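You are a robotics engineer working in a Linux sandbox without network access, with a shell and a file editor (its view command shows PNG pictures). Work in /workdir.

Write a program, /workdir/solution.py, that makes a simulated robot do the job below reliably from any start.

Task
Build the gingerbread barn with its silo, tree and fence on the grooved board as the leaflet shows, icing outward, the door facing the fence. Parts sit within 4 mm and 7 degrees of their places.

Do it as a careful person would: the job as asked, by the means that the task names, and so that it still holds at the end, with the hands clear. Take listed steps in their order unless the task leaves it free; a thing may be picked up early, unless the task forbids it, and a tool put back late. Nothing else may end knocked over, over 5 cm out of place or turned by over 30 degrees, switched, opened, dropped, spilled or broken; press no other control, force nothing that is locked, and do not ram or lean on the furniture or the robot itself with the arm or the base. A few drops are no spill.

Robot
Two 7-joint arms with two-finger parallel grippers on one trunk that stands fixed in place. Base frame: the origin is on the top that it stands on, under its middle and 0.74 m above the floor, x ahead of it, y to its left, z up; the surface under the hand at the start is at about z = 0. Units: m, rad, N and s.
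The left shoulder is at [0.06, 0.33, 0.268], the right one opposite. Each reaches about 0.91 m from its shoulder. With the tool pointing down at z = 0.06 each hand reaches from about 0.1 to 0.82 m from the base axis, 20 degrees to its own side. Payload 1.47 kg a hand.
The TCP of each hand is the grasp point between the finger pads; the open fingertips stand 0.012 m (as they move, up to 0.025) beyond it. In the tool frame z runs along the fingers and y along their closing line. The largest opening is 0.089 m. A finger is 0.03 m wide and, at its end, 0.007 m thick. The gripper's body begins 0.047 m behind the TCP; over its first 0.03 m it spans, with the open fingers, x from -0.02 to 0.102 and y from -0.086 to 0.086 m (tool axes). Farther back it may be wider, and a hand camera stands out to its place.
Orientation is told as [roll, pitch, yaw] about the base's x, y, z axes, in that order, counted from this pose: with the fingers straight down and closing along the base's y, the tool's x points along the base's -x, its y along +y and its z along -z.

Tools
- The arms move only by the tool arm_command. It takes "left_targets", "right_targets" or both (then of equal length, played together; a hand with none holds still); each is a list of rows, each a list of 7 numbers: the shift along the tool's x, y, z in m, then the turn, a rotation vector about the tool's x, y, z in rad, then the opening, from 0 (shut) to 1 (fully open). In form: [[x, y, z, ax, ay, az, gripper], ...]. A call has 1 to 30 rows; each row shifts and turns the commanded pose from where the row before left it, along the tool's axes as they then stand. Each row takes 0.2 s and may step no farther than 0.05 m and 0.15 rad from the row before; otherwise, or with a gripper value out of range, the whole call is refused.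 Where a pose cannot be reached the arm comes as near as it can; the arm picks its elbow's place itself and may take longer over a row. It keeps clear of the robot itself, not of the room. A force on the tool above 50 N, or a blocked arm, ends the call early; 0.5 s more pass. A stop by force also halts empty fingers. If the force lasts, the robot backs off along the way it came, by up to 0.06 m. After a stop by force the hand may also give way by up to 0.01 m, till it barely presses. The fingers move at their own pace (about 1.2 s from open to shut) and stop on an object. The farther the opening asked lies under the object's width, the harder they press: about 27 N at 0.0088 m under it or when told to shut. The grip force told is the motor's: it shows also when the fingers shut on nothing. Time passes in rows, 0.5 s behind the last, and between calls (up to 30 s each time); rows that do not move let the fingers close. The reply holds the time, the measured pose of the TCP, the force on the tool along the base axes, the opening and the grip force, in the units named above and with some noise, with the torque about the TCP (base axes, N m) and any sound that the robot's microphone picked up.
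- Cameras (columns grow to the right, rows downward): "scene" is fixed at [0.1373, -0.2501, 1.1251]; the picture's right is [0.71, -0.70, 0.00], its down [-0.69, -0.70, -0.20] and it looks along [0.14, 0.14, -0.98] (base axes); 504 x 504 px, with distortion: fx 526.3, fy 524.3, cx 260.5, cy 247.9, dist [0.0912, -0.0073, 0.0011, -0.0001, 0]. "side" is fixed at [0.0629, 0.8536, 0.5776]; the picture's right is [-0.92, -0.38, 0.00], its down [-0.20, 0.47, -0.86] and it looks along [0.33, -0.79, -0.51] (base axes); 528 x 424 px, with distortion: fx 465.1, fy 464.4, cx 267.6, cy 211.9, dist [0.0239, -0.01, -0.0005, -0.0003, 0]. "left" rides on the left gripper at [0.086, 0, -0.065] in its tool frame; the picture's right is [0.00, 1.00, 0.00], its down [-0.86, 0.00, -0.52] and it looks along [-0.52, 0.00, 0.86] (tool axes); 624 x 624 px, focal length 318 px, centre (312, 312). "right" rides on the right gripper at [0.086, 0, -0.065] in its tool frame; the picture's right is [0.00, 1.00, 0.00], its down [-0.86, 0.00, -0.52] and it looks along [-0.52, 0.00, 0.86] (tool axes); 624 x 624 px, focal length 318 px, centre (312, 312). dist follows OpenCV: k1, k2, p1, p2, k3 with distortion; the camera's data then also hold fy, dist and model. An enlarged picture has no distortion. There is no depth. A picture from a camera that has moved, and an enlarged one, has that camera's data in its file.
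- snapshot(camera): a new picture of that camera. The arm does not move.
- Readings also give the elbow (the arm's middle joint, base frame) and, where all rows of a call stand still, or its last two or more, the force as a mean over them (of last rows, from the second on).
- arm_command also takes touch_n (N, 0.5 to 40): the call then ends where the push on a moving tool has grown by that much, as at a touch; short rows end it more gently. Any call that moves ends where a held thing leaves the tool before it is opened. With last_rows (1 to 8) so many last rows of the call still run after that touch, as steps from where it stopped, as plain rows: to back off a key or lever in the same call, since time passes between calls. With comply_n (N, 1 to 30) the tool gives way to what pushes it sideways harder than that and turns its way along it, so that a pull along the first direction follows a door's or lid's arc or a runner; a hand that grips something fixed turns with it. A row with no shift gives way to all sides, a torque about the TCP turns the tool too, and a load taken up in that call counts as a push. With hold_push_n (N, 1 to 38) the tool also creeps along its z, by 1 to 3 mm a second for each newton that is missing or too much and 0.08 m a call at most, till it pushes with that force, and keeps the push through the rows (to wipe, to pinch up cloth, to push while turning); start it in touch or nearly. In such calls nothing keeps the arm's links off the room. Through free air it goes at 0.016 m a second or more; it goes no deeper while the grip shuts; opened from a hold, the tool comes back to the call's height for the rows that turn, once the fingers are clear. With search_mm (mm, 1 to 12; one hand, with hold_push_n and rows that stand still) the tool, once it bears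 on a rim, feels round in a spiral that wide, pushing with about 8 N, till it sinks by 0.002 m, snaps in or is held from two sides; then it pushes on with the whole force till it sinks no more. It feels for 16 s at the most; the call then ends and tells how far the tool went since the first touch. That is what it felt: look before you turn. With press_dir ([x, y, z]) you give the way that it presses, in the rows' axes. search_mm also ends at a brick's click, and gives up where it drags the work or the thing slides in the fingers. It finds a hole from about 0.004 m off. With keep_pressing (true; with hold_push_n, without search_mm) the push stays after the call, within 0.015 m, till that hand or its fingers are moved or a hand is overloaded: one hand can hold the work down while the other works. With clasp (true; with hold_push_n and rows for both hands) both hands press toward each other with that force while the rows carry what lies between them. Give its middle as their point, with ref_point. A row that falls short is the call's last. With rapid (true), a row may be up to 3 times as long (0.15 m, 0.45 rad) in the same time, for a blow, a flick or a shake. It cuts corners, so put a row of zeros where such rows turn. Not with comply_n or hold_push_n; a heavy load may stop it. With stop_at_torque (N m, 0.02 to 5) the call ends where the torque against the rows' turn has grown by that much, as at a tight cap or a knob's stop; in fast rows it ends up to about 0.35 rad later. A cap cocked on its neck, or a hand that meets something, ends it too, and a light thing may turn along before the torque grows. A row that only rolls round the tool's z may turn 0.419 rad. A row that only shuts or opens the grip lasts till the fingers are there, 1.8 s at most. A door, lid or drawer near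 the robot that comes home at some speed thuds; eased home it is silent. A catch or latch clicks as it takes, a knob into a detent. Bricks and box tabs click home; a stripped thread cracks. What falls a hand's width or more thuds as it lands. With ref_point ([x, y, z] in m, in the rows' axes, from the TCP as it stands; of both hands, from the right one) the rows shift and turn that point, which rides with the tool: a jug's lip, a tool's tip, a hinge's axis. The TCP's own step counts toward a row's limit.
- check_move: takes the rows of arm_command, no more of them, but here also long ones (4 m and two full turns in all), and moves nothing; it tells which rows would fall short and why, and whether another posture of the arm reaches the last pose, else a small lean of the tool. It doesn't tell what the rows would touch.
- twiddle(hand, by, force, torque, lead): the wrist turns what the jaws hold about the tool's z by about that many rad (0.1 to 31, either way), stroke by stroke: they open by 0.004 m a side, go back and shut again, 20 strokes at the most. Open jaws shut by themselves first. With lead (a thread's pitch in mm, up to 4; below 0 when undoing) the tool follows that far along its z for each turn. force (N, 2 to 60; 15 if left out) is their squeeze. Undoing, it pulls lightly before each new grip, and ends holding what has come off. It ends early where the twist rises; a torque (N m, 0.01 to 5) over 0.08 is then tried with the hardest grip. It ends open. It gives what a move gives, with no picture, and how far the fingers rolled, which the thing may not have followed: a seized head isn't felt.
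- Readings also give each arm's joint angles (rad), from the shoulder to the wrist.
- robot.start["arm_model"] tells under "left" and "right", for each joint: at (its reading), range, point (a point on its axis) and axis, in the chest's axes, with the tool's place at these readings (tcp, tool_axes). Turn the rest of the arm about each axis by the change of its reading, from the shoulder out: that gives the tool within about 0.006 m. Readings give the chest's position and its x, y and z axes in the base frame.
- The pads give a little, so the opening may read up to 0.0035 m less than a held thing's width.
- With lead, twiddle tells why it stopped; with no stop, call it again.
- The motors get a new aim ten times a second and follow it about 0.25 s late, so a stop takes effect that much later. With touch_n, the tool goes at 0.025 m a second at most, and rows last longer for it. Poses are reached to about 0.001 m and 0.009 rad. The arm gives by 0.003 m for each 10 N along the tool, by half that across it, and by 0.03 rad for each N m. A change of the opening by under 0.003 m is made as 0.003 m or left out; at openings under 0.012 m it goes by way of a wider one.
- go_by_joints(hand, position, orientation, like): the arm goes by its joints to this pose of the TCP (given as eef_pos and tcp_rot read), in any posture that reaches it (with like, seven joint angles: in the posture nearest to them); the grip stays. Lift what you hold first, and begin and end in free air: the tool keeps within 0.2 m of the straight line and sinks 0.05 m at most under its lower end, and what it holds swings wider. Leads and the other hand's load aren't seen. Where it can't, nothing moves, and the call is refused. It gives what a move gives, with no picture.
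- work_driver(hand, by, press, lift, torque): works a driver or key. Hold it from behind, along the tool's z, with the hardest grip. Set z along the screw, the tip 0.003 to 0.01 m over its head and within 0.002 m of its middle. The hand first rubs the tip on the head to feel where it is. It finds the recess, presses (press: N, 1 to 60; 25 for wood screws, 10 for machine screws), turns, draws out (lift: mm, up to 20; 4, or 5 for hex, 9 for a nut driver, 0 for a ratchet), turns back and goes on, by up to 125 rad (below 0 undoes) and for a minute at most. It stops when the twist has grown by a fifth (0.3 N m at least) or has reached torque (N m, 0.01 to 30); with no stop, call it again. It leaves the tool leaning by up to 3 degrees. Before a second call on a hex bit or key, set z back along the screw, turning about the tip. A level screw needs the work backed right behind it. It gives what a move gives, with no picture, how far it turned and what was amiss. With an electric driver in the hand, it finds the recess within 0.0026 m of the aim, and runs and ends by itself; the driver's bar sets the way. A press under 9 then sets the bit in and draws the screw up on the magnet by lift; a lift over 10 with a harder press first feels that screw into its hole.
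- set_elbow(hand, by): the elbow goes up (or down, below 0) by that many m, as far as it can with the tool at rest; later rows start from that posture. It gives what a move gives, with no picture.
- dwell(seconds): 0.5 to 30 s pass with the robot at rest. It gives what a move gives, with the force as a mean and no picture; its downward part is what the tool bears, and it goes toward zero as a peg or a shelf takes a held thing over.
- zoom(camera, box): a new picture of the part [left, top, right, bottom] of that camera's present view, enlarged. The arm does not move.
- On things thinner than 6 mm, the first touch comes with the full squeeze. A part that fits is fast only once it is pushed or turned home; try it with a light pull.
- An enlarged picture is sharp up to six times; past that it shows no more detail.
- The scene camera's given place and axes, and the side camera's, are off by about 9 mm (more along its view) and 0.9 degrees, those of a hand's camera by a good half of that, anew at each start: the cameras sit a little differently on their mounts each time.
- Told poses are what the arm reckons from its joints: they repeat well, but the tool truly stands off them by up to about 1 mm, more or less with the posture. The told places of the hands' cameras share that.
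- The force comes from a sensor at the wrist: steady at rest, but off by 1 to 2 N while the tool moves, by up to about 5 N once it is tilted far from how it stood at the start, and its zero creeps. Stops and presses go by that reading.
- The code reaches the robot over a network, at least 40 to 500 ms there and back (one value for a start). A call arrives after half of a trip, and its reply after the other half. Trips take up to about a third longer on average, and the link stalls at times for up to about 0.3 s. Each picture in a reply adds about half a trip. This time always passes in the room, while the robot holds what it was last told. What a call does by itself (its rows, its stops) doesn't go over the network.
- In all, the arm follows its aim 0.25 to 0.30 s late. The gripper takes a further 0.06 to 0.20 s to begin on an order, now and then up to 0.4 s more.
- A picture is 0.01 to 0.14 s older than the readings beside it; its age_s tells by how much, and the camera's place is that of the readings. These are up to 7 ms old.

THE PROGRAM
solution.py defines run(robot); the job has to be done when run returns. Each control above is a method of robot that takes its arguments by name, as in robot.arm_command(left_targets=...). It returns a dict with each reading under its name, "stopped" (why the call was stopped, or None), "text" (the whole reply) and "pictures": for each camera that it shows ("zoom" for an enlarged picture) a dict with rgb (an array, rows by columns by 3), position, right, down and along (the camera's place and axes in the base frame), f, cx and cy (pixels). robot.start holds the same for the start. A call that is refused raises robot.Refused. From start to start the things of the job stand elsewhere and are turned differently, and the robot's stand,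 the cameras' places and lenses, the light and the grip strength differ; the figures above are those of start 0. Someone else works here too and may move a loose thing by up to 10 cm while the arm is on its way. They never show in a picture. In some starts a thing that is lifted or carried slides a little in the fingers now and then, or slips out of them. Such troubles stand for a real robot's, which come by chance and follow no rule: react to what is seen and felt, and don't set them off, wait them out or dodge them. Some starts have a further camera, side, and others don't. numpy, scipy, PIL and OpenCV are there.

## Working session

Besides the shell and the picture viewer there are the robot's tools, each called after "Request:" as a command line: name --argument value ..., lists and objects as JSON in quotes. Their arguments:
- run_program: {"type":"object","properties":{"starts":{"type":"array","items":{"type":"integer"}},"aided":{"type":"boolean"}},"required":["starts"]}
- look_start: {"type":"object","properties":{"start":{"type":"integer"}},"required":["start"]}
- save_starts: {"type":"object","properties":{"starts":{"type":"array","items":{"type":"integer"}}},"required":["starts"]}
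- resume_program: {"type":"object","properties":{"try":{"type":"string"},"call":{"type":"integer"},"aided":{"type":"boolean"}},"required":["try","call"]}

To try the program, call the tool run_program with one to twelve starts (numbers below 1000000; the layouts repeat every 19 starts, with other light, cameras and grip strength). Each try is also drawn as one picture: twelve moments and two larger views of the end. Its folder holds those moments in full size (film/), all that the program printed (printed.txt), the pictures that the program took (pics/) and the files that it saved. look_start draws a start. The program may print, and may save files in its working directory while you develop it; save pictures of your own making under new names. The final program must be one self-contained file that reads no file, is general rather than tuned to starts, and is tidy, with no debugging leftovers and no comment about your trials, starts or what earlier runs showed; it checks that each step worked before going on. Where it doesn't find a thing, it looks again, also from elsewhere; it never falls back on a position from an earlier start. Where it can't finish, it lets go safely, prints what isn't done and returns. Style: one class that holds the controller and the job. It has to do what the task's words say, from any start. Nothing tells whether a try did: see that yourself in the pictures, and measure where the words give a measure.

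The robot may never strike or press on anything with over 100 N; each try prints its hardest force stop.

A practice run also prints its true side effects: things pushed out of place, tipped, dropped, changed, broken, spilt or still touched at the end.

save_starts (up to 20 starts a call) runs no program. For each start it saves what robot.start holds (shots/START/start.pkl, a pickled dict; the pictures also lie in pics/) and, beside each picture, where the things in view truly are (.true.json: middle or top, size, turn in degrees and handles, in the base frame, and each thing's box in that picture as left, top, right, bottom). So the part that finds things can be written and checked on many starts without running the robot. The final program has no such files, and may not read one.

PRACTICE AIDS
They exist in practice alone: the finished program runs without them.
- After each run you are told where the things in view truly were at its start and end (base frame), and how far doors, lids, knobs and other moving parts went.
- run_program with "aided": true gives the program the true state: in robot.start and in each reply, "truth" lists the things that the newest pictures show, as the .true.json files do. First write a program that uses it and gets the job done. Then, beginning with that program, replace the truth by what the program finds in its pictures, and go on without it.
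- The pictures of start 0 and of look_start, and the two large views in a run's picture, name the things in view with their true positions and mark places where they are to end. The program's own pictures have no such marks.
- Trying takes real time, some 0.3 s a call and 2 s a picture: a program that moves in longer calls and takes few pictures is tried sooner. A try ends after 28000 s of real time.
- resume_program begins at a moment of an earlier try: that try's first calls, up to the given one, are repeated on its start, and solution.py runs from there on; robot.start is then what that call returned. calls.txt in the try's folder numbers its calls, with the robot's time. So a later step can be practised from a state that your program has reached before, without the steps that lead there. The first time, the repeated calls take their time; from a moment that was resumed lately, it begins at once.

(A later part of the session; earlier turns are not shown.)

```bash
cd /workdir; sed -n 420,800p dev/main.py
```

```text
        start = self.azimuth(hand, self.tool(hand))
        legs = [(azimuth, radius, wrist)]
        if self.past_mast(hand, start) * self.past_mast(hand, azimuth) < 0:
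            gate, aside = -SIDES[hand] * MAST_BEARING, 0.6 * np.sign(azimuth - start)
            legs[:0] = [(gate + turn, 0.225, 1 if wrist < np.pi else 2 * np.pi - 1) for turn in (-aside, aside)]
        for end, reach, twist in legs:
            for stop in np.linspace(start, end, 2 + int(abs(end - start) / 1.2))[1:]:
                if not self.go_by_joints(hand, stop, reach, height, twist):
                    return False
            start = end
        return True

    def go_by_joints(self, hand, azimuth, radius, height, wrist):
        """Comes to a post with the elbow upright; tells whether it could."""
        pose = self.post(hand, azimuth, radius, height, wrist)
        like = [-SIDES[hand] * azimuth, -0.3, 0, 1.8, 0, 1.3, SIDES[hand] * (wrist - np.pi)]
        try:
            reply = self.robot.go_by_joints(hand=hand, position=pose[:3, 3].tolist(), like=[*map(float, like)],
                                            orientation=[0.0, 0.0, float(heading(pose))])
        except self.robot.Refused:
            self.note("refused")
            return False
        self.readings.update(reply)
        if reply["stopped"]:
            raise RuntimeError(f"the {hand} hand did not arrive ({reply['stopped']})")
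        return True

    def way_to(self, hand, goal):
        """A way to the goal that the arm can follow, or None; for a far goal the hand first flies over it."""
        start, end = self.azimuth(hand, self.tool(hand)), self.azimuth(hand, goal)
        direct = abs(end - start) < 0.5 or self.load[hand] and self.past_mast(hand, start) < 0
        for flying in (False, True) if direct else (True,):
            if not flying or self.fly(hand, *self.post_over(hand, goal)):
                way = self.route(hand, self.tool(hand), goal, self.wrist(hand), self.cargo(hand))[0]
                if self.can_reach(hand, way):
                    return way
        return None

    def travel(self, hand, goal):
        way = self.way_to(hand, goal)
        if way is None:
            raise RuntimeError(f"the {hand} hand finds no way")
        if self.headroom(apply(goal, self.hand_model(40).skin)) > 0:
            return self.move(hand, way)
        self.move(hand, way[:-1])
        self.move(hand, way[-1:], touch_n=8)

    def park(self, hand):
        """Swings the arm out to its own side, high above everything."""
        post = SIDES[hand] * 84 * DEG, 0.42, 0.48, np.pi
        if norm(self.tool(hand) - self.post(hand, *post)) > 0.1 and not self.fly(hand, *post):
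            raise RuntimeError(f"the {hand} arm cannot get out of the way")

    def make_room(self, hand):
        self.park(HANDS[1 - HANDS.index(hand)])

    # ------------------------------------------------------------------ seeing

    @staticmethod
    def chroma(rgb):
        """How much redder than green, and how much greener than blue, each pixel is."""
        return -np.diff(np.log(rgb.astype(np.float32) + 8), axis=2)

    def colour_cast(self, picture):
        """The camera's tint, judged by the wood of the table."""
        tints = self.chroma(cv2.blur(picture["rgb"], (5, 5))).reshape(-1, 2) - WOOD
        return np.median(np.vstack([tints[(np.abs(tints) < (0.1, 0.15)).all(1)], np.zeros((999, 2))]), axis=0)

    def make_view(self, camera, picture, pose):
        """A smoothed picture with its camera's pose, lens and tint."""
        rgb = cv2.GaussianBlur(picture["rgb"].astype(np.float32), (0, 0), 0.8)
        return SimpleNamespace(pose=pose, f=picture["f"], centre=np.array([picture["cx"], picture["cy"]]) - 0.5,
                               rgb=rgb, cast=self.cast[camera], size=np.array(rgb.shape[1::-1]), hand=None)

    def hues(self, view, rgb):
        """For colours from a view: how warm and how yellow they are, and how much they look like each material."""
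        warm, yellow = np.moveaxis(self.chroma(rgb) - view.cast.astype(np.float32), 2, 0)
        least = np.minimum(np.minimum(rgb[..., 0], rgb[..., 1]), rgb[..., 2])
        return {"warm": warm, "yellow": yellow,
                "biscuit": ramp(warm - 0.1 * yellow, 0.2, 0.33) * ramp(warm - 0.5 * yellow, 0.6, 0.4),
                "red": ramp(warm - 0.5 * yellow, 0.4, 0.7),
                "blue": ramp(warm + yellow, -0.1, -0.3),
                "green": ramp(warm, 0.05, -0.1) * ramp(yellow, 0.25, 0.45),
                "icing": ramp(np.hypot(warm, yellow), 0.45, 0.25) * ramp(least, 35, 70),
                "white": least / 255}

    def project(self, view, points):
        local = (points - view.pose[:3, 3]) @ view.pose[:3, :3]
        return local[..., :2] / np.maximum(local[..., 2:], 1e-3) * view.f + view.centre

    def look(self, hand, points=None, margin=0.012):
        """A picture from a hand's camera, enlarged on the points if there are any."""
        tool = self.tool(hand)
        whole = self.robot.start["pictures"][hand]
        width = whole["rgb"].shape[0]
        side = width
        if points is not None:
            lens = SimpleNamespace(pose=tool @ self.mount[hand], f=whole["f"],
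                                   centre=np.array([whole["cx"], whole["cy"]]))
            cloud = np.vstack([points + sign * margin * axis for axis in np.eye(3) for sign in (-1, 1)])
            pixels = np.clip(self.project(lens, cloud), 0, width)
            side = int(np.clip(np.ptp(pixels, axis=0).max(), width / 6, width))
        if side > 0.9 * width:
            picture = self.robot.snapshot(camera=hand)["pictures"][hand]
        else:
            left, top = np.clip((pixels.min(0) + pixels.max(0) - side) / 2, 0, width - side).astype(int).tolist()
            picture = self.robot.zoom(camera=hand, box=[left, top, left + side, top + side])["pictures"]["zoom"]
        axes = np.c_[picture["right"], picture["down"], picture["along"]] @ self.nominal_mount[:3, :3].T
        tool[:3, :3] = Rotation.from_matrix(axes).as_matrix()
        view = self.make_view(hand, picture, tool @ self.mount[hand])
        view.hand, view.tool, view.fingers = hand, tool, self.hand_model(self.opening(hand))
        return view

    def screens(self, view, thing=None):
        """The shapes, with their poses, that may hide a thing in a view."""
        others = [(t.shape, t.pose) for t in self.things if t is not thing and t.pose is not None]
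        return others + ([(view.fingers, view.tool)] if view.hand else [])

    def outline(self, view, thing, pose):
        """The thing's edge points that should show: their paints, places, outward and running directions."""
        shape, eye = thing.shape, apply(inv(pose), view.pose[:3, 3])
        rays = unit(eye - shape.points)
        facing, other = (rays * shape.first).sum(1), (rays * shape.second).sum(1)
        creased = thing.kind == "board"
        chosen = np.flatnonzero((shape.first[:, 2] > 0.9) & (facing > 0) if creased else facing * other < 0)
        points, rays, first, second = shape.points[chosen], rays[chosen], shape.first[chosen], shape.second[chosen]
        across = unit(np.cross(shape.along[chosen], rays))
        across *= np.sign((across * (second + first * (facing[chosen] * other[chosen] < 0)[:, None])).sum(1))[:, None]
        if creased:
            shown = ~blocked(shape, points + 2e-4 * first, eye, 1e-5)
        else:
            backed = blocked(shape, points + 8e-4 * across - 0.2 * rays, eye)
            ringed = backed & ~blocked(shape, points + 8e-4 * across, eye)
            shown = np.where(shape.paints[chosen] == "icing", ringed, ~backed)
            rounding = ((first + second) * across).sum(1) / (1 + (first * second).sum(1)) - 1
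            points = points - shape.bevel * rounding[:, None] * across
        points, across, rays = apply(pose, points), across @ pose[:3, :3].T, rays @ pose[:3, :3].T
        pixels = self.project(view, points)
        shown &= ((pixels > 3) & (pixels < view.size - 4)).all(1)
        for screen, place in self.screens(view, thing):
            sight = apply(place, screen.middle) - points
            near = shown & (norm(np.cross(sight, rays), axis=1) < screen.radius + 0.003)
            if near.any():
                behind = 0.3 * (screen.paint == shape.paint)
                for side in (-1e-3, 1e-3):
                    probe = points[near] + side * across[near] - behind * rays[near]
                    shown[near] &= ~blocked(screen, apply(inv(place), probe), apply(inv(place), view.pose[:3, 3]))
        chosen = chosen[shown]
        return shape.paints[chosen], points[shown], across[shown], shape.along[chosen] @ pose[:3, :3].T

    def measure(self, view, thing, pose, reach):
        """For each outline point: place, outward direction, offset of the edge seen there, and trust in it."""
        paints, points, across, along = self.outline(view, thing, pose)
        if len(points) == 0:
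            return points, across, np.zeros(0), np.zeros(0)
        pixels = self.project(view, points)
        tangent = unit(self.project(view, points + 1e-4 * along) - pixels)
        normal = tangent[:, ::-1] * (-1, 1)
        scale = ((self.project(view, points + 1e-4 * across) - pixels) * normal).sum(1) / 1e-4
        normal, scale = normal * np.sign(scale)[:, None], np.maximum(np.abs(scale), 1)
        half = int(np.clip(reach * np.median(scale), 3, 90)) + 4
        steps = np.arange(-half, half + 1)
        line = pixels[:, None] + steps[None, :, None] * normal[:, None]
        strips = [cv2.remap(view.rgb, (line + k * tangent[:, None]).astype(np.float32), None, cv2.INTER_LINEAR,
                            borderMode=cv2.BORDER_REPLICATE) for k in (-1.5, 0, 1.5)]
        colours, hues = sum(strips) / 3, [self.hues(view, strip) for strip in strips]
        slope = norm(colours[:, 4:-2] - colours[:, 2:-4], axis=2)
        likeness = sum(hue[paint] * (paints == paint)[:, None] for hue, paint in product(hues, set(paints))) / 3
        drop = np.clip(likeness[:, :-6] - likeness[:, 6:], 0, 1)
        crest = np.zeros(slope.shape, bool)
        crest[:, 1:-1] = (slope[:, 1:-1] >= slope[:, :-2]) & (slope[:, 1:-1] > slope[:, 2:])
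        nearness = np.exp(-0.5 * (steps[3:-3] / np.maximum(reach * scale, 2)[:, None]) ** 2)
        merit = crest * np.sqrt(slope * drop) * nearness
        row, best = np.arange(len(points)), np.clip(merit.argmax(1), 1, slope.shape[1] - 2)
        before, top, after = slope[row, best - 1], slope[row, best], slope[row, best + 1]
        fine = np.clip(0.5 * (before - after) / np.minimum(before - 2 * top + after, -1e-6), -1, 1)
        trust = crest[row, best] * ramp(drop[row, best], 0.05, 0.3) * ramp(top, 4, 20)
        return points, across, (steps[3:-3][best] + fine) / scale, trust

    @staticmethod
    def levers(points, across, pose):
        """How far each edge point goes outward as a frame shifts along and turns about its own axes."""
        return np.c_[across @ pose[:3, :3], np.cross(points - pose[:3, 3], across) @ pose[:3, :3]]

    @staticmethod
    def solve(levers, offsets, trust, reach, spread, so_far):
        """The robust least-squares step, held toward the first guess as tightly as the spread says."""
        step, hold = np.zeros(len(spread)), np.asarray(spread, float) ** -2
        for _ in range(8):
            weights = trust / (1 + ((offsets - levers @ step) / (0.4 * reach)) ** 2) ** 2 / 5e-4 ** 2
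            step = np.linalg.solve(levers.T @ (levers * weights[:, None]) + np.diag(hold),
                                   levers.T @ (weights * offsets) - hold * so_far)
        return step

    def fit(self, views, thing, pose, spread, reach=0.006, pivot=None, squash=0.0):
        """Fits the thing's outline to the pictures; gives its pose and the share of the outline that agrees.

        The spread tells how far the pivot may shift and turn, and how much the thing may be squashed along its y.
        """
        pivot = pose if pivot is None else pivot
        inside, total = inv(pivot) @ pose, np.append(np.zeros(6), squash)
        for span in np.geomspace(max(reach, 0.002), 0.001, 7):
            now = pivot @ frame(total[:3], total[3:6])
            squashed = now @ np.diag([1, 1 + np.clip(total[6], -0.3, 0.3), 1, 1]) @ inside
            found = [self.measure(view, thing, squashed, span) for view in views]
            points, across, offsets, trust = (np.concatenate(column) for column in zip(*found))
            levers = np.c_[self.levers(points, across, now), (across @ now[:3, 1]) * apply(inv(now), points)[:, 1]]
            step = self.solve(levers, offsets, trust, span, spread, total)
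            total += step
        slack = max(6e-4, 0.8 * norm(pose[:3, 3] - views[0].pose[:3, 3]) / views[0].f)
        agree = (trust > 0.3) & (np.abs(offsets - levers @ step) < slack)
        return pivot @ frame(total[:3], total[3:6]) @ inside, agree.sum() / max(len(agree), 25)

    def in_sight(self, views, thing):
        """Whether enough of a thing's outline should show to judge it by."""
        return sum(len(self.outline(view, thing, thing.pose)[1]) for view in views) > 40

    def visit(self, hand, points, stands, distance):
        """Takes a picture of the points from the first stand that is free; a stand is heading, bearing and slant."""
        for yaw, bearing, slant in stands:
            eye = points.mean(0) + distance * apply(spot(yaw=bearing, pitch=slant), UP)
            pose = spot(yaw=yaw, pitch=-max(0, slant - 30 * DEG)) @ TOOL_DOWN
            pose[:3, 3] = eye - pose[:3, :3] @ self.mount[hand][:3, 3]
            skin = apply(pose, self.hand_model(89).skin)
            free = self.headroom(skin) > 0.02 and skin[:, 2].min() > CLEAR_HEIGHT - 0.01
            way = self.way_to(hand, pose) if free and self.strain(hand, pose, 0.24) < 10 else None
            if way and self.attempt(lambda: self.move(hand, way)):
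                return self.look(hand, points, 0.025)
        return None

    def close_ups(self, points, bearings, distance=0.27):
        """Slanted pictures of the points from about these bearings, by the hand that has the easier way."""
        for hand in sorted(HANDS, key=lambda h: abs(norm(points.mean(0)[:2] - self.shoulder[h]) - 0.4)):
            self.make_room(hand)
            self.grip[hand] = 1.0
            views = [self.visit(hand, points, [(bearing + (180 + turn) * DEG, bearing + aside * DEG, slant * DEG)
                                               for slant in (36, 24, 48) for aside in (0, 30, -30, 55, -55)
                                               for turn in (aside, aside + 40, aside - 40)], distance)
                     for bearing in bearings]
            views = [view for view in views if view]
            if len(views) > 1:
                break
        return views

    def calibrate(self, hand):
        """Finds how the camera sits on the hand, from pictures of the board from all round."""
        self.make_room(hand)
        base, views = self.azimuth(hand, self.board.pose), []
        plan = [(40, 50, 0.32), (100, -40, 0.40), (160, 60, 0.33), (205, -70, 0.39), (260, 40, 0.38), (320, -60, 0.33)]
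        for wrist, aside, distance in plan if self.wrist(hand) < np.pi else plan[::-1]:
            stands = [(base + wrist * DEG, base + (wrist + 180 + turn) * DEG, slant * DEG)
                      for slant in (28, 15) for turn in (aside, -aside, 0)]
            views.append(self.visit(hand, apply(self.board.pose, self.board.shape.solids[0]), stands, distance))
        views = [view for view in views if view]
        if len(views) < 3:
            raise RuntimeError(f"the {hand} camera cannot get round the board")
        self.adjust_mount(hand, views)

    def adjust_mount(self, hand, views):
        """Fits the camera's mount and the board's pose to all the pictures together."""
        board = self.board
        first_pose, first_mount, total = frame(-board.pose[2, 3] * UP) @ board.pose, self.mount[hand], np.zeros(12)
        spread = [0.02, 0.02, 0.0003, 1e-4, 1e-4, 0.1] + [0.006] * 3 + [0.012] * 3
        for span in np.geomspace(0.016, 0.001, 14):
            pose, levers, offsets, trusts = first_pose @ frame(total[:3], total[3:6]), [], [], []
            for view in views:
                view.pose = view.tool @ first_mount @ frame(total[6:9], total[9:])
                points, across, offset, trust = self.measure(view, board, pose, span)
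                levers.append(np.c_[self.levers(points, across, pose), -self.levers(points, across, view.pose)])
                offsets.append(offset)
                trusts.append(trust)
            offsets, trusts = np.concatenate(offsets), np.concatenate(trusts)
            total += self.solve(np.vstack(levers), offsets, 0.2 * trusts, span, spread, total)
        agreement = np.mean((trusts > 0.3) & (np.abs(offsets) < 6e-4))
        self.note("calibrated", hand, len(views), agreement, total)
        if agreement < 0.5:
            raise RuntimeError(f"the {hand} camera's pictures of the board do not agree")
        self.mount[hand] = first_mount @ frame(total[6:9], total[9:])
        self.calibrated.add(hand)
        self.shift(board, first_pose @ frame(total[:3], total[3:6]))
        board.anchor = board.pose

    def note(self, *words):
        pass

    # ------------------------------------------------------------------ finding

    def silhouettes(self, view, placed):
        """A mask of the pixels that the shapes cover; placed lists shapes with their poses."""
        mask = np.zeros(view.size[::-1], np.uint8)
        for shape, pose in placed:
            for solid in shape.solids:
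                points = apply(pose, solid)
                if ((points - view.pose[:3, 3]) @ view.pose[:3, 2]).min() > 0.005:
                    cv2.fillConvexPoly(mask, cv2.convexHull(self.project(view, points).round().astype(np.int32)), 1)
        return mask

    def pixel_values(self, view, image, points):
        """The image's value where each point shows; zero outside the picture."""
        pixels = np.clip(np.round(self.project(view, points)), -1, view.size).astype(int)
        return np.pad(image, (0, 1))[pixels[..., 1], pixels[..., 0]]

    def evidence(self, view, thing):
        """From -1 to 1 for each pixel: whether it shows the thing's material, where nothing else explains that."""
        kernel = np.ones([1 + 2 * int(np.ceil(0.003 * view.f / view.pose[2, 3]))] * 2)
        paint, hues = thing.shape.paint, self.hues(view, view.rgb)
        warm, yellow, white = hues["warm"], hues["yellow"], hues["white"]
        regions = {"biscuit": np.maximum.reduce([ramp(warm - 0.6 * yellow, 0.03, 0.07), hues["biscuit"],
                                                 hues["green"] * (thing.kind != "silo")]),
                   "white": ramp(white, 0.25, 0.4) * ramp(np.hypot(warm, yellow), 0.25, 0.15),
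                   "blue": ramp(warm + yellow, 0.3, 0.1) * ramp(white, 0.5, 0.35), "red": hues["red"]}
        likeness = cv2.morphologyEx(regions[paint].astype(np.float32), cv2.MORPH_CLOSE, kernel)
        excuse = regions[{"rack": "biscuit", "rest": "white"}[thing.kind]] if paint == "blue" else 0
        alike = (paint, "red", "black", "white" if paint == "blue" else paint)
        known = self.silhouettes(view, [screen for screen in self.screens(view, thing) if screen[0].paint in alike])
        return np.where(cv2.dilate(known, kernel), 0, likeness - (1 - likeness) * (1 - excuse))

    def gather(self, views, maps, shape, poses):
        """How much evidence the shape's silhouette covers at each pose; a view that is blocked counts little."""
        axes = poses[:, :3, :3].transpose(0, 2, 1)
        points, normals = shape.patches @ axes + poses[:, None, :3, 3], shape.normals @ axes
        gathered = 0
        for view, evidence in zip(views, maps):
            facing = np.maximum(normals @ unit(view.pose[:3, 3] - points.mean(1))[..., None], 0)[..., 0]
            gathered += np.maximum((facing * self.pixel_values(view, evidence, points)).mean(1), -0.1 * facing.mean(1))
        return gathered

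    def guesses(self, views, maps, shape, heights, attitudes, barred):
        """Poses of a shape in the cells where the evidence for it stands out most, but for the barred ones."""
        places = np.array([np.dstack([CELLS, np.full(MAP_SIZE, height)]) for height in heights])
        values = np.array([self.pixel_values(view, image, places) for view, image in zip(views, maps)])
        hits = np.maximum(values, -0.3).sum(0) / ((values != 0).sum(0) + 3)
        around = uniform_filter(hits, (1, *[int(3 * shape.radius / MAP_CELL)] * 2), mode="nearest")
        hits -= 2 * np.maximum(around, 0) + 2 * barred
        places = places[hits >= min(0.4 * hits.max(), hits.max())]
        places = places[::1 + len(places) * len(attitudes) // 4000]
        return [frame(place) @ attitude @ frame(-shape.middle) for place in places for attitude in attitudes]

    def hunt(self, views, maps, shape, poses, sway, crowd=3):
        """Jiggles the likeliest poses, at most crowd of them to a place, toward more evidence; gives the best first."""
        poses, seeds = np.array(poses), []
        batches = np.array_split(poses, 1 + len(poses) // 250)
        poses = poses[np.argsort(-np.concatenate([self.gather(views, maps, shape, batch) for batch in batches]))]
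        while len(poses) and len(seeds) < 9:
            seeds.append(poses[0])
            poses = poses[norm(poses[:, :3] - seeds[-1][:3], axis=1) @ (1, 1, 1, 25) > 1]
            middles = [group[:, :3] @ np.append(shape.middle, 1) for group in (poses, np.array(seeds))]
            poses = poses[(norm(middles[0][:, None] - middles[1], axis=2) < 0.06).sum(1) < crowd]
        seeds, random = np.array(seeds), np.random.default_rng(0)
        for scale in np.geomspace(1, 0.08, 16):
            steps = random.normal(size=(len(seeds), 24, 6)) * sway * scale
            steps[:, 0] = 0
            tries = np.array([[frame(middle + step[:3], step[3:]) @ frame(-middle) @ seed for step in row]
                              for seed, middle, row in zip(seeds, seeds[:, :3] @ np.append(shape.middle, 1), steps)])
            scores = self.gather(views, maps, shape, tries.reshape(-1, 4, 4)).reshape(len(seeds), -1)
            seeds, best = tries[np.arange(len(seeds)), scores.argmax(1)], scores.max(1)
        self.note("hunted", best.max())
        return [seeds[i] for i in np.argsort(-best) if best[i] > max(0.05, 0.5 * best.max())]

    def clearest(self, views, maps, shape, pose, count):
        """The hands' views in which a shape at this pose shows best."""
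        merits = [bool(view.hand) * self.gather([view], [image], shape, pose[None])[0]
                  * view.f / norm(view.pose[:3, 3] - pose[:3, 3]) for view, image in zip(views, maps)]
        return [views[i] for i in np.argsort(merits)[::-1][:count]]

    def find(self, views, thing):
        """Looks for a thing that stands upright on the table or in its holder; tells whether its outline was found."""
        shape, maps = thing.shape, [self.evidence(view, thing) for view in views]
        if thing.kind in HOLDERS:
            candidates = [(self.where(home), home.base) for home in self.stations(thing)[::2]]
        else:
            poses = self.guesses(views, maps, shape, [shape.middle[2]], [spot(yaw=k * 30 * DEG) for k in range(6)],
                                 (norm(CELLS - MAST, axis=2) < 0.2) * (shape.paint == "blue"))
            poses = self.hunt(views, maps, shape, poses, [0.008, 0.008, 0, 0, 0, 0.25], 2)
            turns = (0, np.pi) if thing is self.board else (0,)
            candidates = [(pose @ spot(yaw=turn), None) for pose in poses for turn in turns]
        best = 0.35 if shape.paint in ("blue", "white") else 0.2
        spread = [0.01, 0.01, 0.0003, 0.02 if thing.kind in PLATES else 0.002, 0.002, 0.1, 1e-4]
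        for pose, base in candidates:
            chosen = self.clearest(views, maps, shape, pose, 1 if thing is self.board else 2)
            pose, support = self.fit(chosen, thing, pose, spread, 0.004 if base else 0.012)
```

```bash
cd /workdir; sed -n 800,1200p dev/main.py
```

```text
            pose, support = self.fit(chosen, thing, pose, spread, 0.004 if base else 0.012)
            self.note("found", thing.name, support, pose[:3, 3], heading(pose) / DEG)
            if support > best:
                best, thing.pose, thing.base = support, pose, base
        return thing.pose is not None

    def track_down(self, views, part):
        """Looks for a part that may lie any way up, first round where it was last, and checks it from near by."""
        shape, sway = part.shape, [0.008] * 3 + [0.3] * 3
        attitudes = [spot(yaw=yaw * DEG) @ frame(turn=(roll * DEG, 0, 0)) @ spot(pitch=pitch * DEG)
                     for yaw in range(0, 180, 45) for roll in range(-90, 90, 45) for pitch in range(0, 360, 60)]
        maps = [self.evidence(view, part) for view in views]
        barred = self.fixtures
        for radius in (0.08, 0.2, 2):
            poses = self.guesses(views, maps, shape, (0.006, 0.022, 0.04, 0.06, 0.085, 0.11), attitudes,
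                                 barred | (norm(CELLS - part.last, axis=2) > radius))
            poses = self.hunt(views, maps, shape, poses, sway)
            pose = next((pose for pose in poses if not barred[cells(apply(pose, shape.middle))]), None)
            if pose is None:
                continue
            middle = apply(pose, shape.middle)
            barred = barred | (norm(CELLS - middle[:2], axis=2) < 0.04)
            near = self.close_ups(middle + circle(0.6 * shape.radius + 0.01, 0), np.array([60, 180, 300]) * DEG)
            both = near + self.clearest(views, maps, shape, pose, 3)
            poses = [frame(middle + 0.01 * step) @ attitude @ frame(-shape.middle)
                     for step in np.vstack([np.eye(3), -np.eye(3)]) for attitude in attitudes]
            poses = self.hunt(both, [self.evidence(view, part) for view in both], shape, poses + [pose], sway, 9)
            fits = [self.fit(near, part, pose, [0.005] * 3 + [0.15] * 3 + [1e-4], 0.008, frame(middle))
                    for pose in poses if near]
            fits = [found for found in fits if apply(found[0], shape.corners)[:, 2].min() > -0.004]
            pose, support = max(fits, key=lambda found: found[1], default=(None, 0))
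            self.note("tracked", part.name, len(near), [round(float(found[1]), 2) for found in fits], middle)
            if support > 0.55:
                part.pose, part.base = pose, None
                self.read_icing(near, part)
                if part.kind in ("stick", "silo", "dome"):
                    axis, mark = ((0, 1, 0), 2) if part.kind == "stick" else (UP, 0)
                    spins = [part.pose @ frame(turn=np.multiply(axis, angle * DEG)) for angle in range(360)]
                    part.pose = max(spins, key=lambda spun: spun[2, mark])
                self.note("lies", part.name, apply(part.pose, shape.middle), part.pose[2, :3])
                return True
        return False

    def read_icing(self, views, part):
        """Turns the part's pose the way round that its icing shows, and tells the two gables apart.

        Tells whether that is settled, by the icing itself or at least by the plain back.
        """
        taken = [t.name for t in self.things if t is not part and t.kind == "gable"]
        names = [name for name in ICING if name.endswith(part.kind) and name not in taken]
        shape, seen = part.shape, {}
        for view in views:
            points = apply(part.pose, shape.dots + 7e-4 * shape.dot_normals)
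            shown = (shape.dot_normals @ part.pose[:3, :3].T * unit(view.pose[:3, 3] - points)).sum(1) > 0.12
            for screen, place in self.screens(view):
                shown &= ~blocked(screen, apply(inv(place), points), apply(inv(place), view.pose[:3, 3]))
            hues = {"any": np.ones(view.size[::-1]), **self.hues(view, view.rgb)}
            for key in ("any", "icing", "green"):
                seen[key] = seen.get(key, 0) + shown * self.pixel_values(view, hues[key], points)
        centre = frame(shape.solids[0].mean(0) * UP)
        turns = np.pi * np.array([(0, 0, 0), (0, 0, 1), (0, 1, 0), (1, 0, 0)])[:2 if part.kind == "gable" else 4]
        choices = []
        for name, flip in product(names, [centre @ frame(turn=turn) @ inv(centre) for turn in turns]) if views else ():
            colour, low, high = ICING[name]
            local = apply(flip, shape.dots) / MM
            inside = ((local > low) & (local < high)).all(1)
            merit = np.where(inside, seen[colour] - 0.06 * seen["any"], -seen["icing"] - seen["green"]).sum()
            pose = part.pose @ flip
            choices.append((round(merit + 1e-3 * pose[2, 2], 6), name, pose, seen[colour][inside].sum()))
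        _, name, part.pose, amount = max(choices, key=lambda c: c[0], default=(0, part.name, part.pose, 0))
        part.read = amount > 5
        part.name = name if part.read or len(names) == 1 else part.name
        self.note("icing", part.name, amount, [round(c[0]) for c in choices])
        return part.read or len(names) == 1 and any(choice[0] < -15 for choice in choices)

    def carve(self, views):
        """Maps how high things other than the kit may stand: space is free where wood or the kit shows through it."""
        clear = []
        for view in views:
            wood = (np.abs(self.chroma(view.rgb) - view.cast - WOOD) < (0.07, 0.16)).all(2)
            kit = self.silhouettes(view, [(t.shape, t.pose) for t in self.things if t.pose is not None])
            mask = cv2.morphologyEx(cv2.dilate(kit, np.ones((9, 9))) | wood, cv2.MORPH_CLOSE, np.ones((3, 3)))
            fingers = self.silhouettes(view, [(view.fingers, view.tool)] if view.hand else [])
            clear.append(cv2.morphologyEx(mask, cv2.MORPH_OPEN, np.ones((7, 7))) * (1 - fingers))
        solid = np.min([norm(CELLS - post, axis=2) for post in (*self.shoulder.values(), (0, 0))], axis=0) > 0.12
        self.heights = np.zeros(MAP_SIZE)
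        for level, height in enumerate(np.arange(0.01, 0.35, 0.015)):
            points = np.dstack([CELLS, np.full(MAP_SIZE, height)])
            solid &= sum(self.pixel_values(view, mask, points) for view, mask in zip(views, clear)) < 1 + (level < 8)
            if level == 0:
                solid = binary_opening(solid, np.ones((4, 4)))
            self.heights[solid] = height + 0.015
            solid = binary_dilation(solid) if level < 6 else solid
        self.heights = grey_closing(self.heights, (5, 5))

    # ------------------------------------------------------------------ the kit

    def shift(self, thing, pose):
        """Gives a thing a new pose; what stands on it goes along."""
        for other in self.things:
            if other.base is thing and other.pose is not None:
                other.pose = pose @ inv(thing.pose) @ other.pose
        thing.pose = pose

    @staticmethod
    def lose(part, pose):
        """Forgets where a part is, but for the place to start looking from."""
        part.pose, part.base, part.seat, part.lost, part.last = None, None, None, True, pose[:2, 3]

    def corners(self, thing):
        return apply(thing.pose, thing.shape.corners)

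    def refine(self, views, thing, reach=0.006):
        """Fits a thing near where it is thought to be; keeps the pose if the outline agrees."""
        start, lean, give = thing.pose, 0.002, 1e-4
        standing = start[2, 2] > 0.995 and abs(start[2, 3]) < 0.003
        if standing:
            start = spot(*start[:2, 3] / MM, 0, heading(start))
        elif thing.kind in PLATES and abs(start[2, 1]) < 0.2:
            lean, give = 0.02, 0.1
        foot = np.append(start[:2, 3], apply(start, thing.shape.corners)[:, 2].min())
        pose, support = start, -1
        for aside in [np.zeros(3), *circle(0.5 * reach, 0, corners=6)]:
            if support < 0.65:
                found = self.fit(views, thing, frame(aside) @ start, [0.01, 0.01, 0.0003, lean, 0.002, 0.1, give],
                                 reach / 2 if aside.any() else reach, frame(foot + aside, heading(start) * UP))
                pose, support = found if found[1] > support + 0.05 else (pose, support)
        self.note("refine", thing.name, support, (pose[:3, 3] - thing.pose[:3, 3]), turn_of(pose @ inv(thing.pose)))
        found = support > (0.4 if thing.kind in ("board", "rack", "rest", "silo") else 0.55)
        if found:
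            thing.anchor = spot(*pose[:3, 3] / MM, heading(pose)) if standing else pose
            self.shift(thing, thing.anchor)
        return found

    def trim(self, view, seat):
        """Lets a seat's base follow a near picture by a little; gives the share of its outline that agrees."""
        base, place = seat.base, self.where(seat)[:3, 3]
        spread = [0.001, 0.001, 1e-5, 1e-5, 1e-5, 0.003, 1e-4]
        pose, support = self.fit([view], base, base.pose, spread, 0.002, frame(place))
        self.note("near seat", support, (pose @ seat.pose)[:3, 3] - place, ((pose - base.anchor) @ seat.pose)[:3, 3])
        if support > 0.4 and norm(((pose - base.anchor) @ seat.pose)[:3, 3]) < 0.002:
            self.shift(base, pose)
        return support

    def grasps(self, part, tumbled):
        """Ways to hold a part: the tool in the part's frame, width, opening to come in with, and cost."""
        def ways(base, heights, width, squeeze, spare, yaws, leans, rough=False):
            found = []
            for (shallow, height), yaw, lean in product(enumerate(heights), yaws, (0, *leans, *np.negative(leans))):
                rise, corner = (0, 15.5) if rough else (0.1 * abs(lean), 9.5 * (tumbled or part.kind != "silo"))
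                tips = base @ spot(z=height + rise, yaw=yaw * DEG, pitch=lean * DEG) @ spot(-corner * np.sign(lean))
                x, y, z = apply(inv(tips), part.shape.skin).T / MM
                between = y[(np.abs(x) < 15.5) & (z > 0)] if width is None else np.array([-width, width]) / 2
                span = np.ptp(between)
                found.append(SimpleNamespace(
                    pose=tips @ spot(0, between.min() + span / 2, fingertip(span)) @ TOOL_DOWN,
                    width=span, squeeze=squeeze, opening=min(span + spare, 88.9), rough=rough,
                    bite=z[(np.abs(x) < 15.5) & (np.abs(y - between.mean()) < span)].max(initial=6),
                    cost=abs(lean) / 20 * (not tumbled) + shallow + 2 * (span > 80) + 99 * (span > 86)))
            return found

        all_round = range(0, 360, 30)
        grasps = ways(np.eye(4), *{
            "gable": ((50, 62), 7, 3, 15, (0, 180), (20, 35, 50)),
            "wall": ((24, 32), 7, 3, 15, (0, 180), (20, 35)),
            "tree": ((32, 42), 7, 3, 15, (0, 180), (20, 35)),
            "fence": ((16,), 68, 4.6, 14, (90, 270), (12, 25)),
            "roof": ((8.7,), 20, 3.8, 16, all_round, (15, 28)),
            "stick": ((-4,), 12, 4, 14, (90, 270), (15, 30)),
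            "silo": ((48,), 38, 4.2, 16, all_round, (15, 30, 45, 60)[:3 + tumbled]),
            "dome": ((7.8,), 40, 5, 16, all_round, (15, 28)),
        }[part.kind])
        for x in (-22, 22) if part.kind == "gable" else ():
            aside = ways(spot(x), (52,), 7, 3, 15, (0, 180), (50, 60))
            grasps += [grasp for grasp in aside if grasp.pose[0, 2] * x < -1]
        if not tumbled:
            return grasps
        squeeze, leans = (9, (30,)) if part.kind == "gable" else (4.6, (45, 58))
        for x, z, angle in EDGE_GRIPS.get(part.kind, ()):
            for mirror, face in product((0, np.pi), (-1, 1)):
                base = spot(yaw=mirror) @ spot(x, 3.5 * face, z, 0, -angle * DEG) @ frame(turn=(face * 90 * DEG, 0, 0))
                grasps += ways(base, (1.2,), None, squeeze, 14, (90, 270), leans, True)
        if part.kind in ("wall", "fence"):
            for pitch in (0, np.pi):
                grasps += ways(frame(part.shape.middle) @ spot(pitch=pitch), (-4,), 7, 3, 15, (0, 180), (45,), True)
        if part.kind == "silo":
            grasps += ways(spot(z=45, pitch=90 * DEG), (-9,), 38, 4.2, 16, (0, 180), (15,), True)
        if part.kind == "roof":
            for y, pitch in product((-10, 10), (0, np.pi)):
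                grasps += ways(spot(0, y, 3.35, 0, pitch), (-2.2, 1), 69.2, 4.6, 10, (90, 270), (45,), True)
        return grasps

    def seats(self, part):
        """Where the part may go, in the board's frame: pose, way out, and depth of the guided stretch."""
        def seat(pose, depth, turns=(0,), out=UP, lead=0 * UP):
            return [SimpleNamespace(base=self.board, pose=pose @ spot(yaw=turn * DEG), depth=depth * MM, out=out,
                                    lead=lead) for turn in turns]

        def built(kind):
            return [inv(self.board.pose) @ t.pose for t in self.things if t.kind == kind and t.seat and t is not part]

        x, y = BARN
        if part.kind == "gable":
            side = 1 if part.name == "window gable" else -1
            pose = spot(x, y + side * (GABLE_OFFSET + 0.1), FLOOR, (1 + side) * 90 * DEG)
            return seat(pose, 62 if built("wall") else 12)
        if part.kind == "fence":
            return seat(spot(*FENCE_PLACE, FLOOR), 12, (0, 180))
        if part.kind == "tree":
            return seat(spot(*TREE_PLACE, FLOOR), 12, (0, 180))
        if part.kind == "silo":
            return seat(spot(*SILO_PLACE, FLOOR), 12, range(0, 360, 30))
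        if part.kind == "dome":
            top = apply(built("silo")[0], (0, 0, 0.086)) / MM
            return seat(spot(top[0], top[1], FLOOR + 86 - 6.8), 7, range(0, 360, 30))
        gables = built("gable")
        ridge = np.mean([apply(pose, (0, 0, 0.06)) for pose in gables], axis=0) / MM
        if part.kind == "stick":
            return seat(spot(ridge[0], y, FLOOR + PEAK + 6.2), 8, (0, 180))
        free = [s for s in (-1, 1) if all(s * (pose[0, 3] - x * MM) < 0 for pose in built(part.kind))]
        if part.kind == "wall":
            return [seat(spot(x + side * WALL_OFFSET, ridge[1], FLOOR, side * 90 * DEG), 62)[0] for side in free]
        slopes = [spot(ridge[0], y, FLOOR + PEAK, (1 - side) * 90 * DEG, PITCH) @ spot(35.6) for side in free]
        return [s for pose in slopes for s in seat(pose, 7, (0, 180), pose[:3, 2], -0.004 * pose[:3, 0])]

    def stations(self, part, tumbled=False, on_table=False):
        """Where the part can stand for a while: free slots of the racks, the rest, or free spots of the table."""
        def station(base, pose):
            return SimpleNamespace(base=base, pose=pose, depth=0.012 if base else 0.004, out=UP, lead=0 * UP)

        shape, on_end = part.shape, [frame(turn=(side * 90 * DEG, 0, 0)) for side in (-1, 1)]
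        slotted = [np.eye(4)] * (part.kind in HOLDERS)
        loose = [resting(shape, np.eye(4))] * (on_table or not slotted)
        if tumbled:
            sideways = {"wall": (90, 180, 270), "fence": (90, 180, 270), "gable": (71.5, -71.5)}.get(part.kind, ())
            slotted += [resting(shape, spot(pitch=angle * DEG)) for angle in sideways]
            slotted += [spot(z=59.1) @ turn @ spot(z=-3.35) for turn in on_end if part.kind == "roof"]
            loose += [resting(shape, turn) for turn in on_end if part.kind in EDGE_GRIPS]
            loose += {"stick": [spot(z=6)], "silo": [resting(shape, spot(pitch=-90 * DEG))]}.get(part.kind, [])
        slots = [spot(z=20)] if part.kind == "stick" else [spot(0, y, RACK_FLOOR) for y in RACK_SLOTS]
        holders = [t for t in self.things if t.kind == HOLDERS.get(part.kind, "rack") and t.pose is not None]
        stations = [station(holder, slot @ attitude) for holder, slot, attitude in product(holders, slots, slotted)]
        stations = [s for s in stations if self.room(shape, self.where(s), (part, s.base)) > 0.015]
        stations += [station(None, place @ spot(yaw=yaw * DEG) @ attitude) for attitude in loose
                     for place in self.free_spots(part)[:4 if tumbled else 10] for yaw in (0, 90)]
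        return [station(s.base, frame(s.pose[:3, 3]) @ spot(yaw=yaw) @ frame(-s.pose[:3, 3]) @ s.pose)
                for s in stations for yaw in (0, np.pi)]

    def free_spots(self, part):
        """Spots of the table with room for the part, the roomiest and handiest first."""
        disc = make_shape(turned([(part.shape.radius / MM, 0), (part.shape.radius / MM, 20)]), "white", spacing=8)
        spots = [spot(x, y) for x in range(130, 500, 50) for y in range(-600, 601, 50)]
        rooms = [min(self.room(disc, s, (part,)), 0.04 + self.headroom(apply(s, 1.5 * disc.skin)), 0.05,
                     min(norm(s[:2, 3] - base) for base in self.shoulder.values()) - 0.19) for s in spots]
        ranks = [room - 0.05 * norm(s[:2, 3] - (0.33, 0)) for s, room in zip(spots, rooms)]
        return [spots[i] for i in np.argsort(ranks)[::-1] if rooms[i] > 0.01]

    @staticmethod
    def where(seat):
        return seat.pose if seat.base is None else seat.base.pose @ seat.pose

    # ------------------------------------------------------------------ planning

    def room(self, shape, pose, ignored):
        """The least room between a shape at this pose and the things about, but for the ignored ones."""
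        skin = apply(pose, shape.skin)
        least = 1
        for thing in self.things:
            if thing.pose is not None and not any(thing is other for other in ignored):
                local = apply(inv(thing.pose), skin)
                near = norm(local - thing.shape.middle, axis=1) < thing.shape.radius + 0.03
                if near.any():
                    edges = apply(inv(pose) @ thing.pose, thing.shape.points[::3])
                    least = min(least, gap(thing.shape, local[near]).min(), gap(shape, edges).min())
        return least

    def squeeze_cost(self, tool, opening, part, least):
        """A cost for how near the hand comes to the table, to the arms' columns and to anything but the part."""
        hand = self.hand_model(opening)
        skin = apply(tool, hand.skin)
        room = min(skin[:, 2].min(), self.room(hand, tool, (part,)), max(self.headroom(skin), 0.0015))
        column = min(norm(skin[:, :2] - base, axis=1).min() for base in self.shoulder.values())
        swept = np.vstack([skin, skin - 0.09 * tool[:3, 2]])
        buried = np.mean(swept[:, 2] < self.heights[cells(swept)])
        return (3 * ramp(room, 0.012, 0) + 12 * ramp(self.headroom(swept), 0.03, -0.09) + 80 * buried
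                + 3 * ramp(column, 0.1, 0.07) + 100 * (room < least or column < 0.07))

    def strain(self, hand, tool, berth=0.12):
        """A rough cost for how awkward a pose is for an arm; berth is the least room to leave to the other one."""
        wrist_place = apply(tool, (0, 0, -0.247))[:2]
        radius = norm(wrist_place - self.shoulder[hand])
        other = norm(wrist_place - self.shoulder[HANDS[1 - HANDS.index(hand)]])
        turn = abs(wrap(heading(tool) - self.azimuth(hand, tool)))
        past = self.past_mast(hand, self.azimuth(hand, tool @ spot(z=-247))) / DEG
        if not 0.212 < radius < 0.73 or other < berth or tool[2, 2] > -0.4 or -18 < past < 25 or past > 55:
            return 100
        return (4 * ramp(radius, 0.26, 0.2) + 4 * ramp(radius, 0.55, 0.75) + 2 * ramp(other, 0.24, 0.14)
                + 1.5 * ramp(turn, 0.6, 0) + 6 * (1 + tool[2, 2]) + 10 * (past > 0))

    def hover(self, goal, seat):
        axes = self.where(seat) @ inv(seat.pose)
        return frame(axes[:3, :3] @ seat.out * (seat.depth + 0.016)) @ goal

    @staticmethod
    def standoff(part, grasp):
        """How far back along the tool, in mm, the hand waits and looks before it goes in to grip."""
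        return fingertip(grasp.opening) + 45 - apply(inv(grasp.pose), part.shape.corners)[:, 2].min() / MM

    def efforts(self, part, pose, grasps, taking):
        """For each hand and grasp, a cost for taking the part from this pose or for leaving it there."""
        efforts = np.array([[self.strain(hand, pose @ grasp.pose) for grasp in grasps] for hand in HANDS])
        for i in np.flatnonzero(efforts.min(0) < 50):
            tool, grasp = pose @ grasps[i].pose, grasps[i]
            if taking:
                failed = sum(np.allclose(grasp.pose, other) for other in part.tried)
                efforts[:, i] += grasp.cost + 2 * failed + self.squeeze_cost(tool, grasp.opening, part, 0.0005)
            else:
                least = -0.004 if part.kind == "stick" else 0
                efforts[:, i] += self.squeeze_cost(tool, min(grasp.width + 8, 88.9), part, least)
        return np.where(efforts < 50, efforts, np.inf)

    def options(self, part, grasps, seats, costs):
        """Every hand, grasp and seat of finite cost."""
        options = []
        for s, h, g in np.argwhere(np.isfinite(costs)):
            take, put = part.pose @ grasps[g].pose, self.where(seats[s]) @ grasps[g].pose
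            wrists = [(heading(pose) - self.azimuth(HANDS[h], pose)) % (2 * np.pi) for pose in (take, put)]
            options.append(SimpleNamespace(cost=costs[s, h, g] + 0.15 * abs(wrists[1] - wrists[0]), part=part,
                                           hand=HANDS[h], grasp=grasps[g], seat=seats[s], take=take, put=put))
        return options

    def choose(self, part, options):
        """The easiest of the options that its arm can follow all the way, or None."""
        failures = Counter()
        for option in sorted(options, key=lambda option: option.cost):
            hand, key = option.hand, (option.hand, id(option.grasp))
            if len(failures) == 40 or failures[key] >= 4:
                continue
            self.make_room(hand)
            failures[key] += 1
            hover = self.hover(option.put, option.seat)
            round_mast = self.past_mast(hand, self.azimuth(hand, option.take)) > 0
            if round_mast and not self.way_to(hand, hover) or not self.fly(hand, *self.post_over(hand, option.take)):
                continue
            back = self.standoff(part, option.grasp)
            there, wrist = self.route(hand, self.tool(hand), option.take @ spot(z=-back), self.wrist(hand))
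            there += [option.take @ spot(z=z) for z in np.linspace(-back, 0, 5)[1:]]
            cargo = apply(inv(option.grasp.pose), part.shape.corners)
            onward = [] if round_mast else self.route(hand, option.take, hover, wrist, cargo)[0] + [option.put]
            if self.can_reach(hand, there + onward):
                self.note("plan", part.name, hand, sum(failures.values()) - 1, option.cost, option.grasp.cost * 20)
                return option
            failures[key] += 3 * (not self.can_reach(hand, there))
        return None

    def plan(self, part, stays):
        """A way to bring the part to its seat, or else to a station from which its seat is easier to get to."""
        tumbled = part.pose[2, 2] < 0.9
        grasps, seats = self.grasps(part, tumbled), self.seats(part)
        here = self.efforts(part, part.pose, grasps, True)
        ends = np.array([self.efforts(part, self.where(seat), grasps, False) for seat in seats])
        ends[..., [grasp.rough for grasp in grasps]] = np.inf
        options = self.options(part, grasps, seats, here + ends)
        option = self.choose(part, [option for option in options if option.cost < EASY])
        if option:
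            return option
        options = [option for option in options if option.cost >= EASY]
        stations = [s for s in self.stations(part, tumbled) if all(norm(self.where(s) - pose) > 0.03 for pose in stays)]
        if stations:
            takes, puts = (np.array([self.efforts(part, self.where(s), grasps, taking) for s in stations])
                           for taking in (True, False))
            onward = ends.min(0)
            for _ in range(4):
                relays = puts + (takes + onward).min((1, 2), keepdims=True) + 3
                onward = np.minimum(onward, relays.min(0))
            options += self.options(part, grasps, stations, here + relays)
        return self.choose(part, options)

    def plan_clearing(self, part):
        """A way to set aside one of the loose parts next to a part that no hand can get at, or None."""
        def distance(other):
            return gap(other.shape, apply(inv(other.pose) @ part.pose, part.shape.skin)).min()

        near = [t for t in self.pending() if t is not part and t.pose is not None and distance(t) < 0.07]
        for other in sorted(near, key=distance):
            grasps = self.grasps(other, False)
            stations = [s for s in self.stations(other, on_table=True)
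                        if norm((self.where(s) - part.pose)[:2, 3]) > 0.17]
            here = self.efforts(other, other.pose, grasps, True)
            costs = [here + self.efforts(other, self.where(s), grasps, False) + 5 * (s.base is None) for s in stations]
            option = self.choose(other, self.options(other, grasps, stations, np.array(costs)))
            if option:
                return option
        return None

    # ------------------------------------------------------------------ handling

    def holding(self, hand):
        return self.readings[hand + "_grasp_force"] > 1.5

    def squeeze(self, hand, part, grasp):
```

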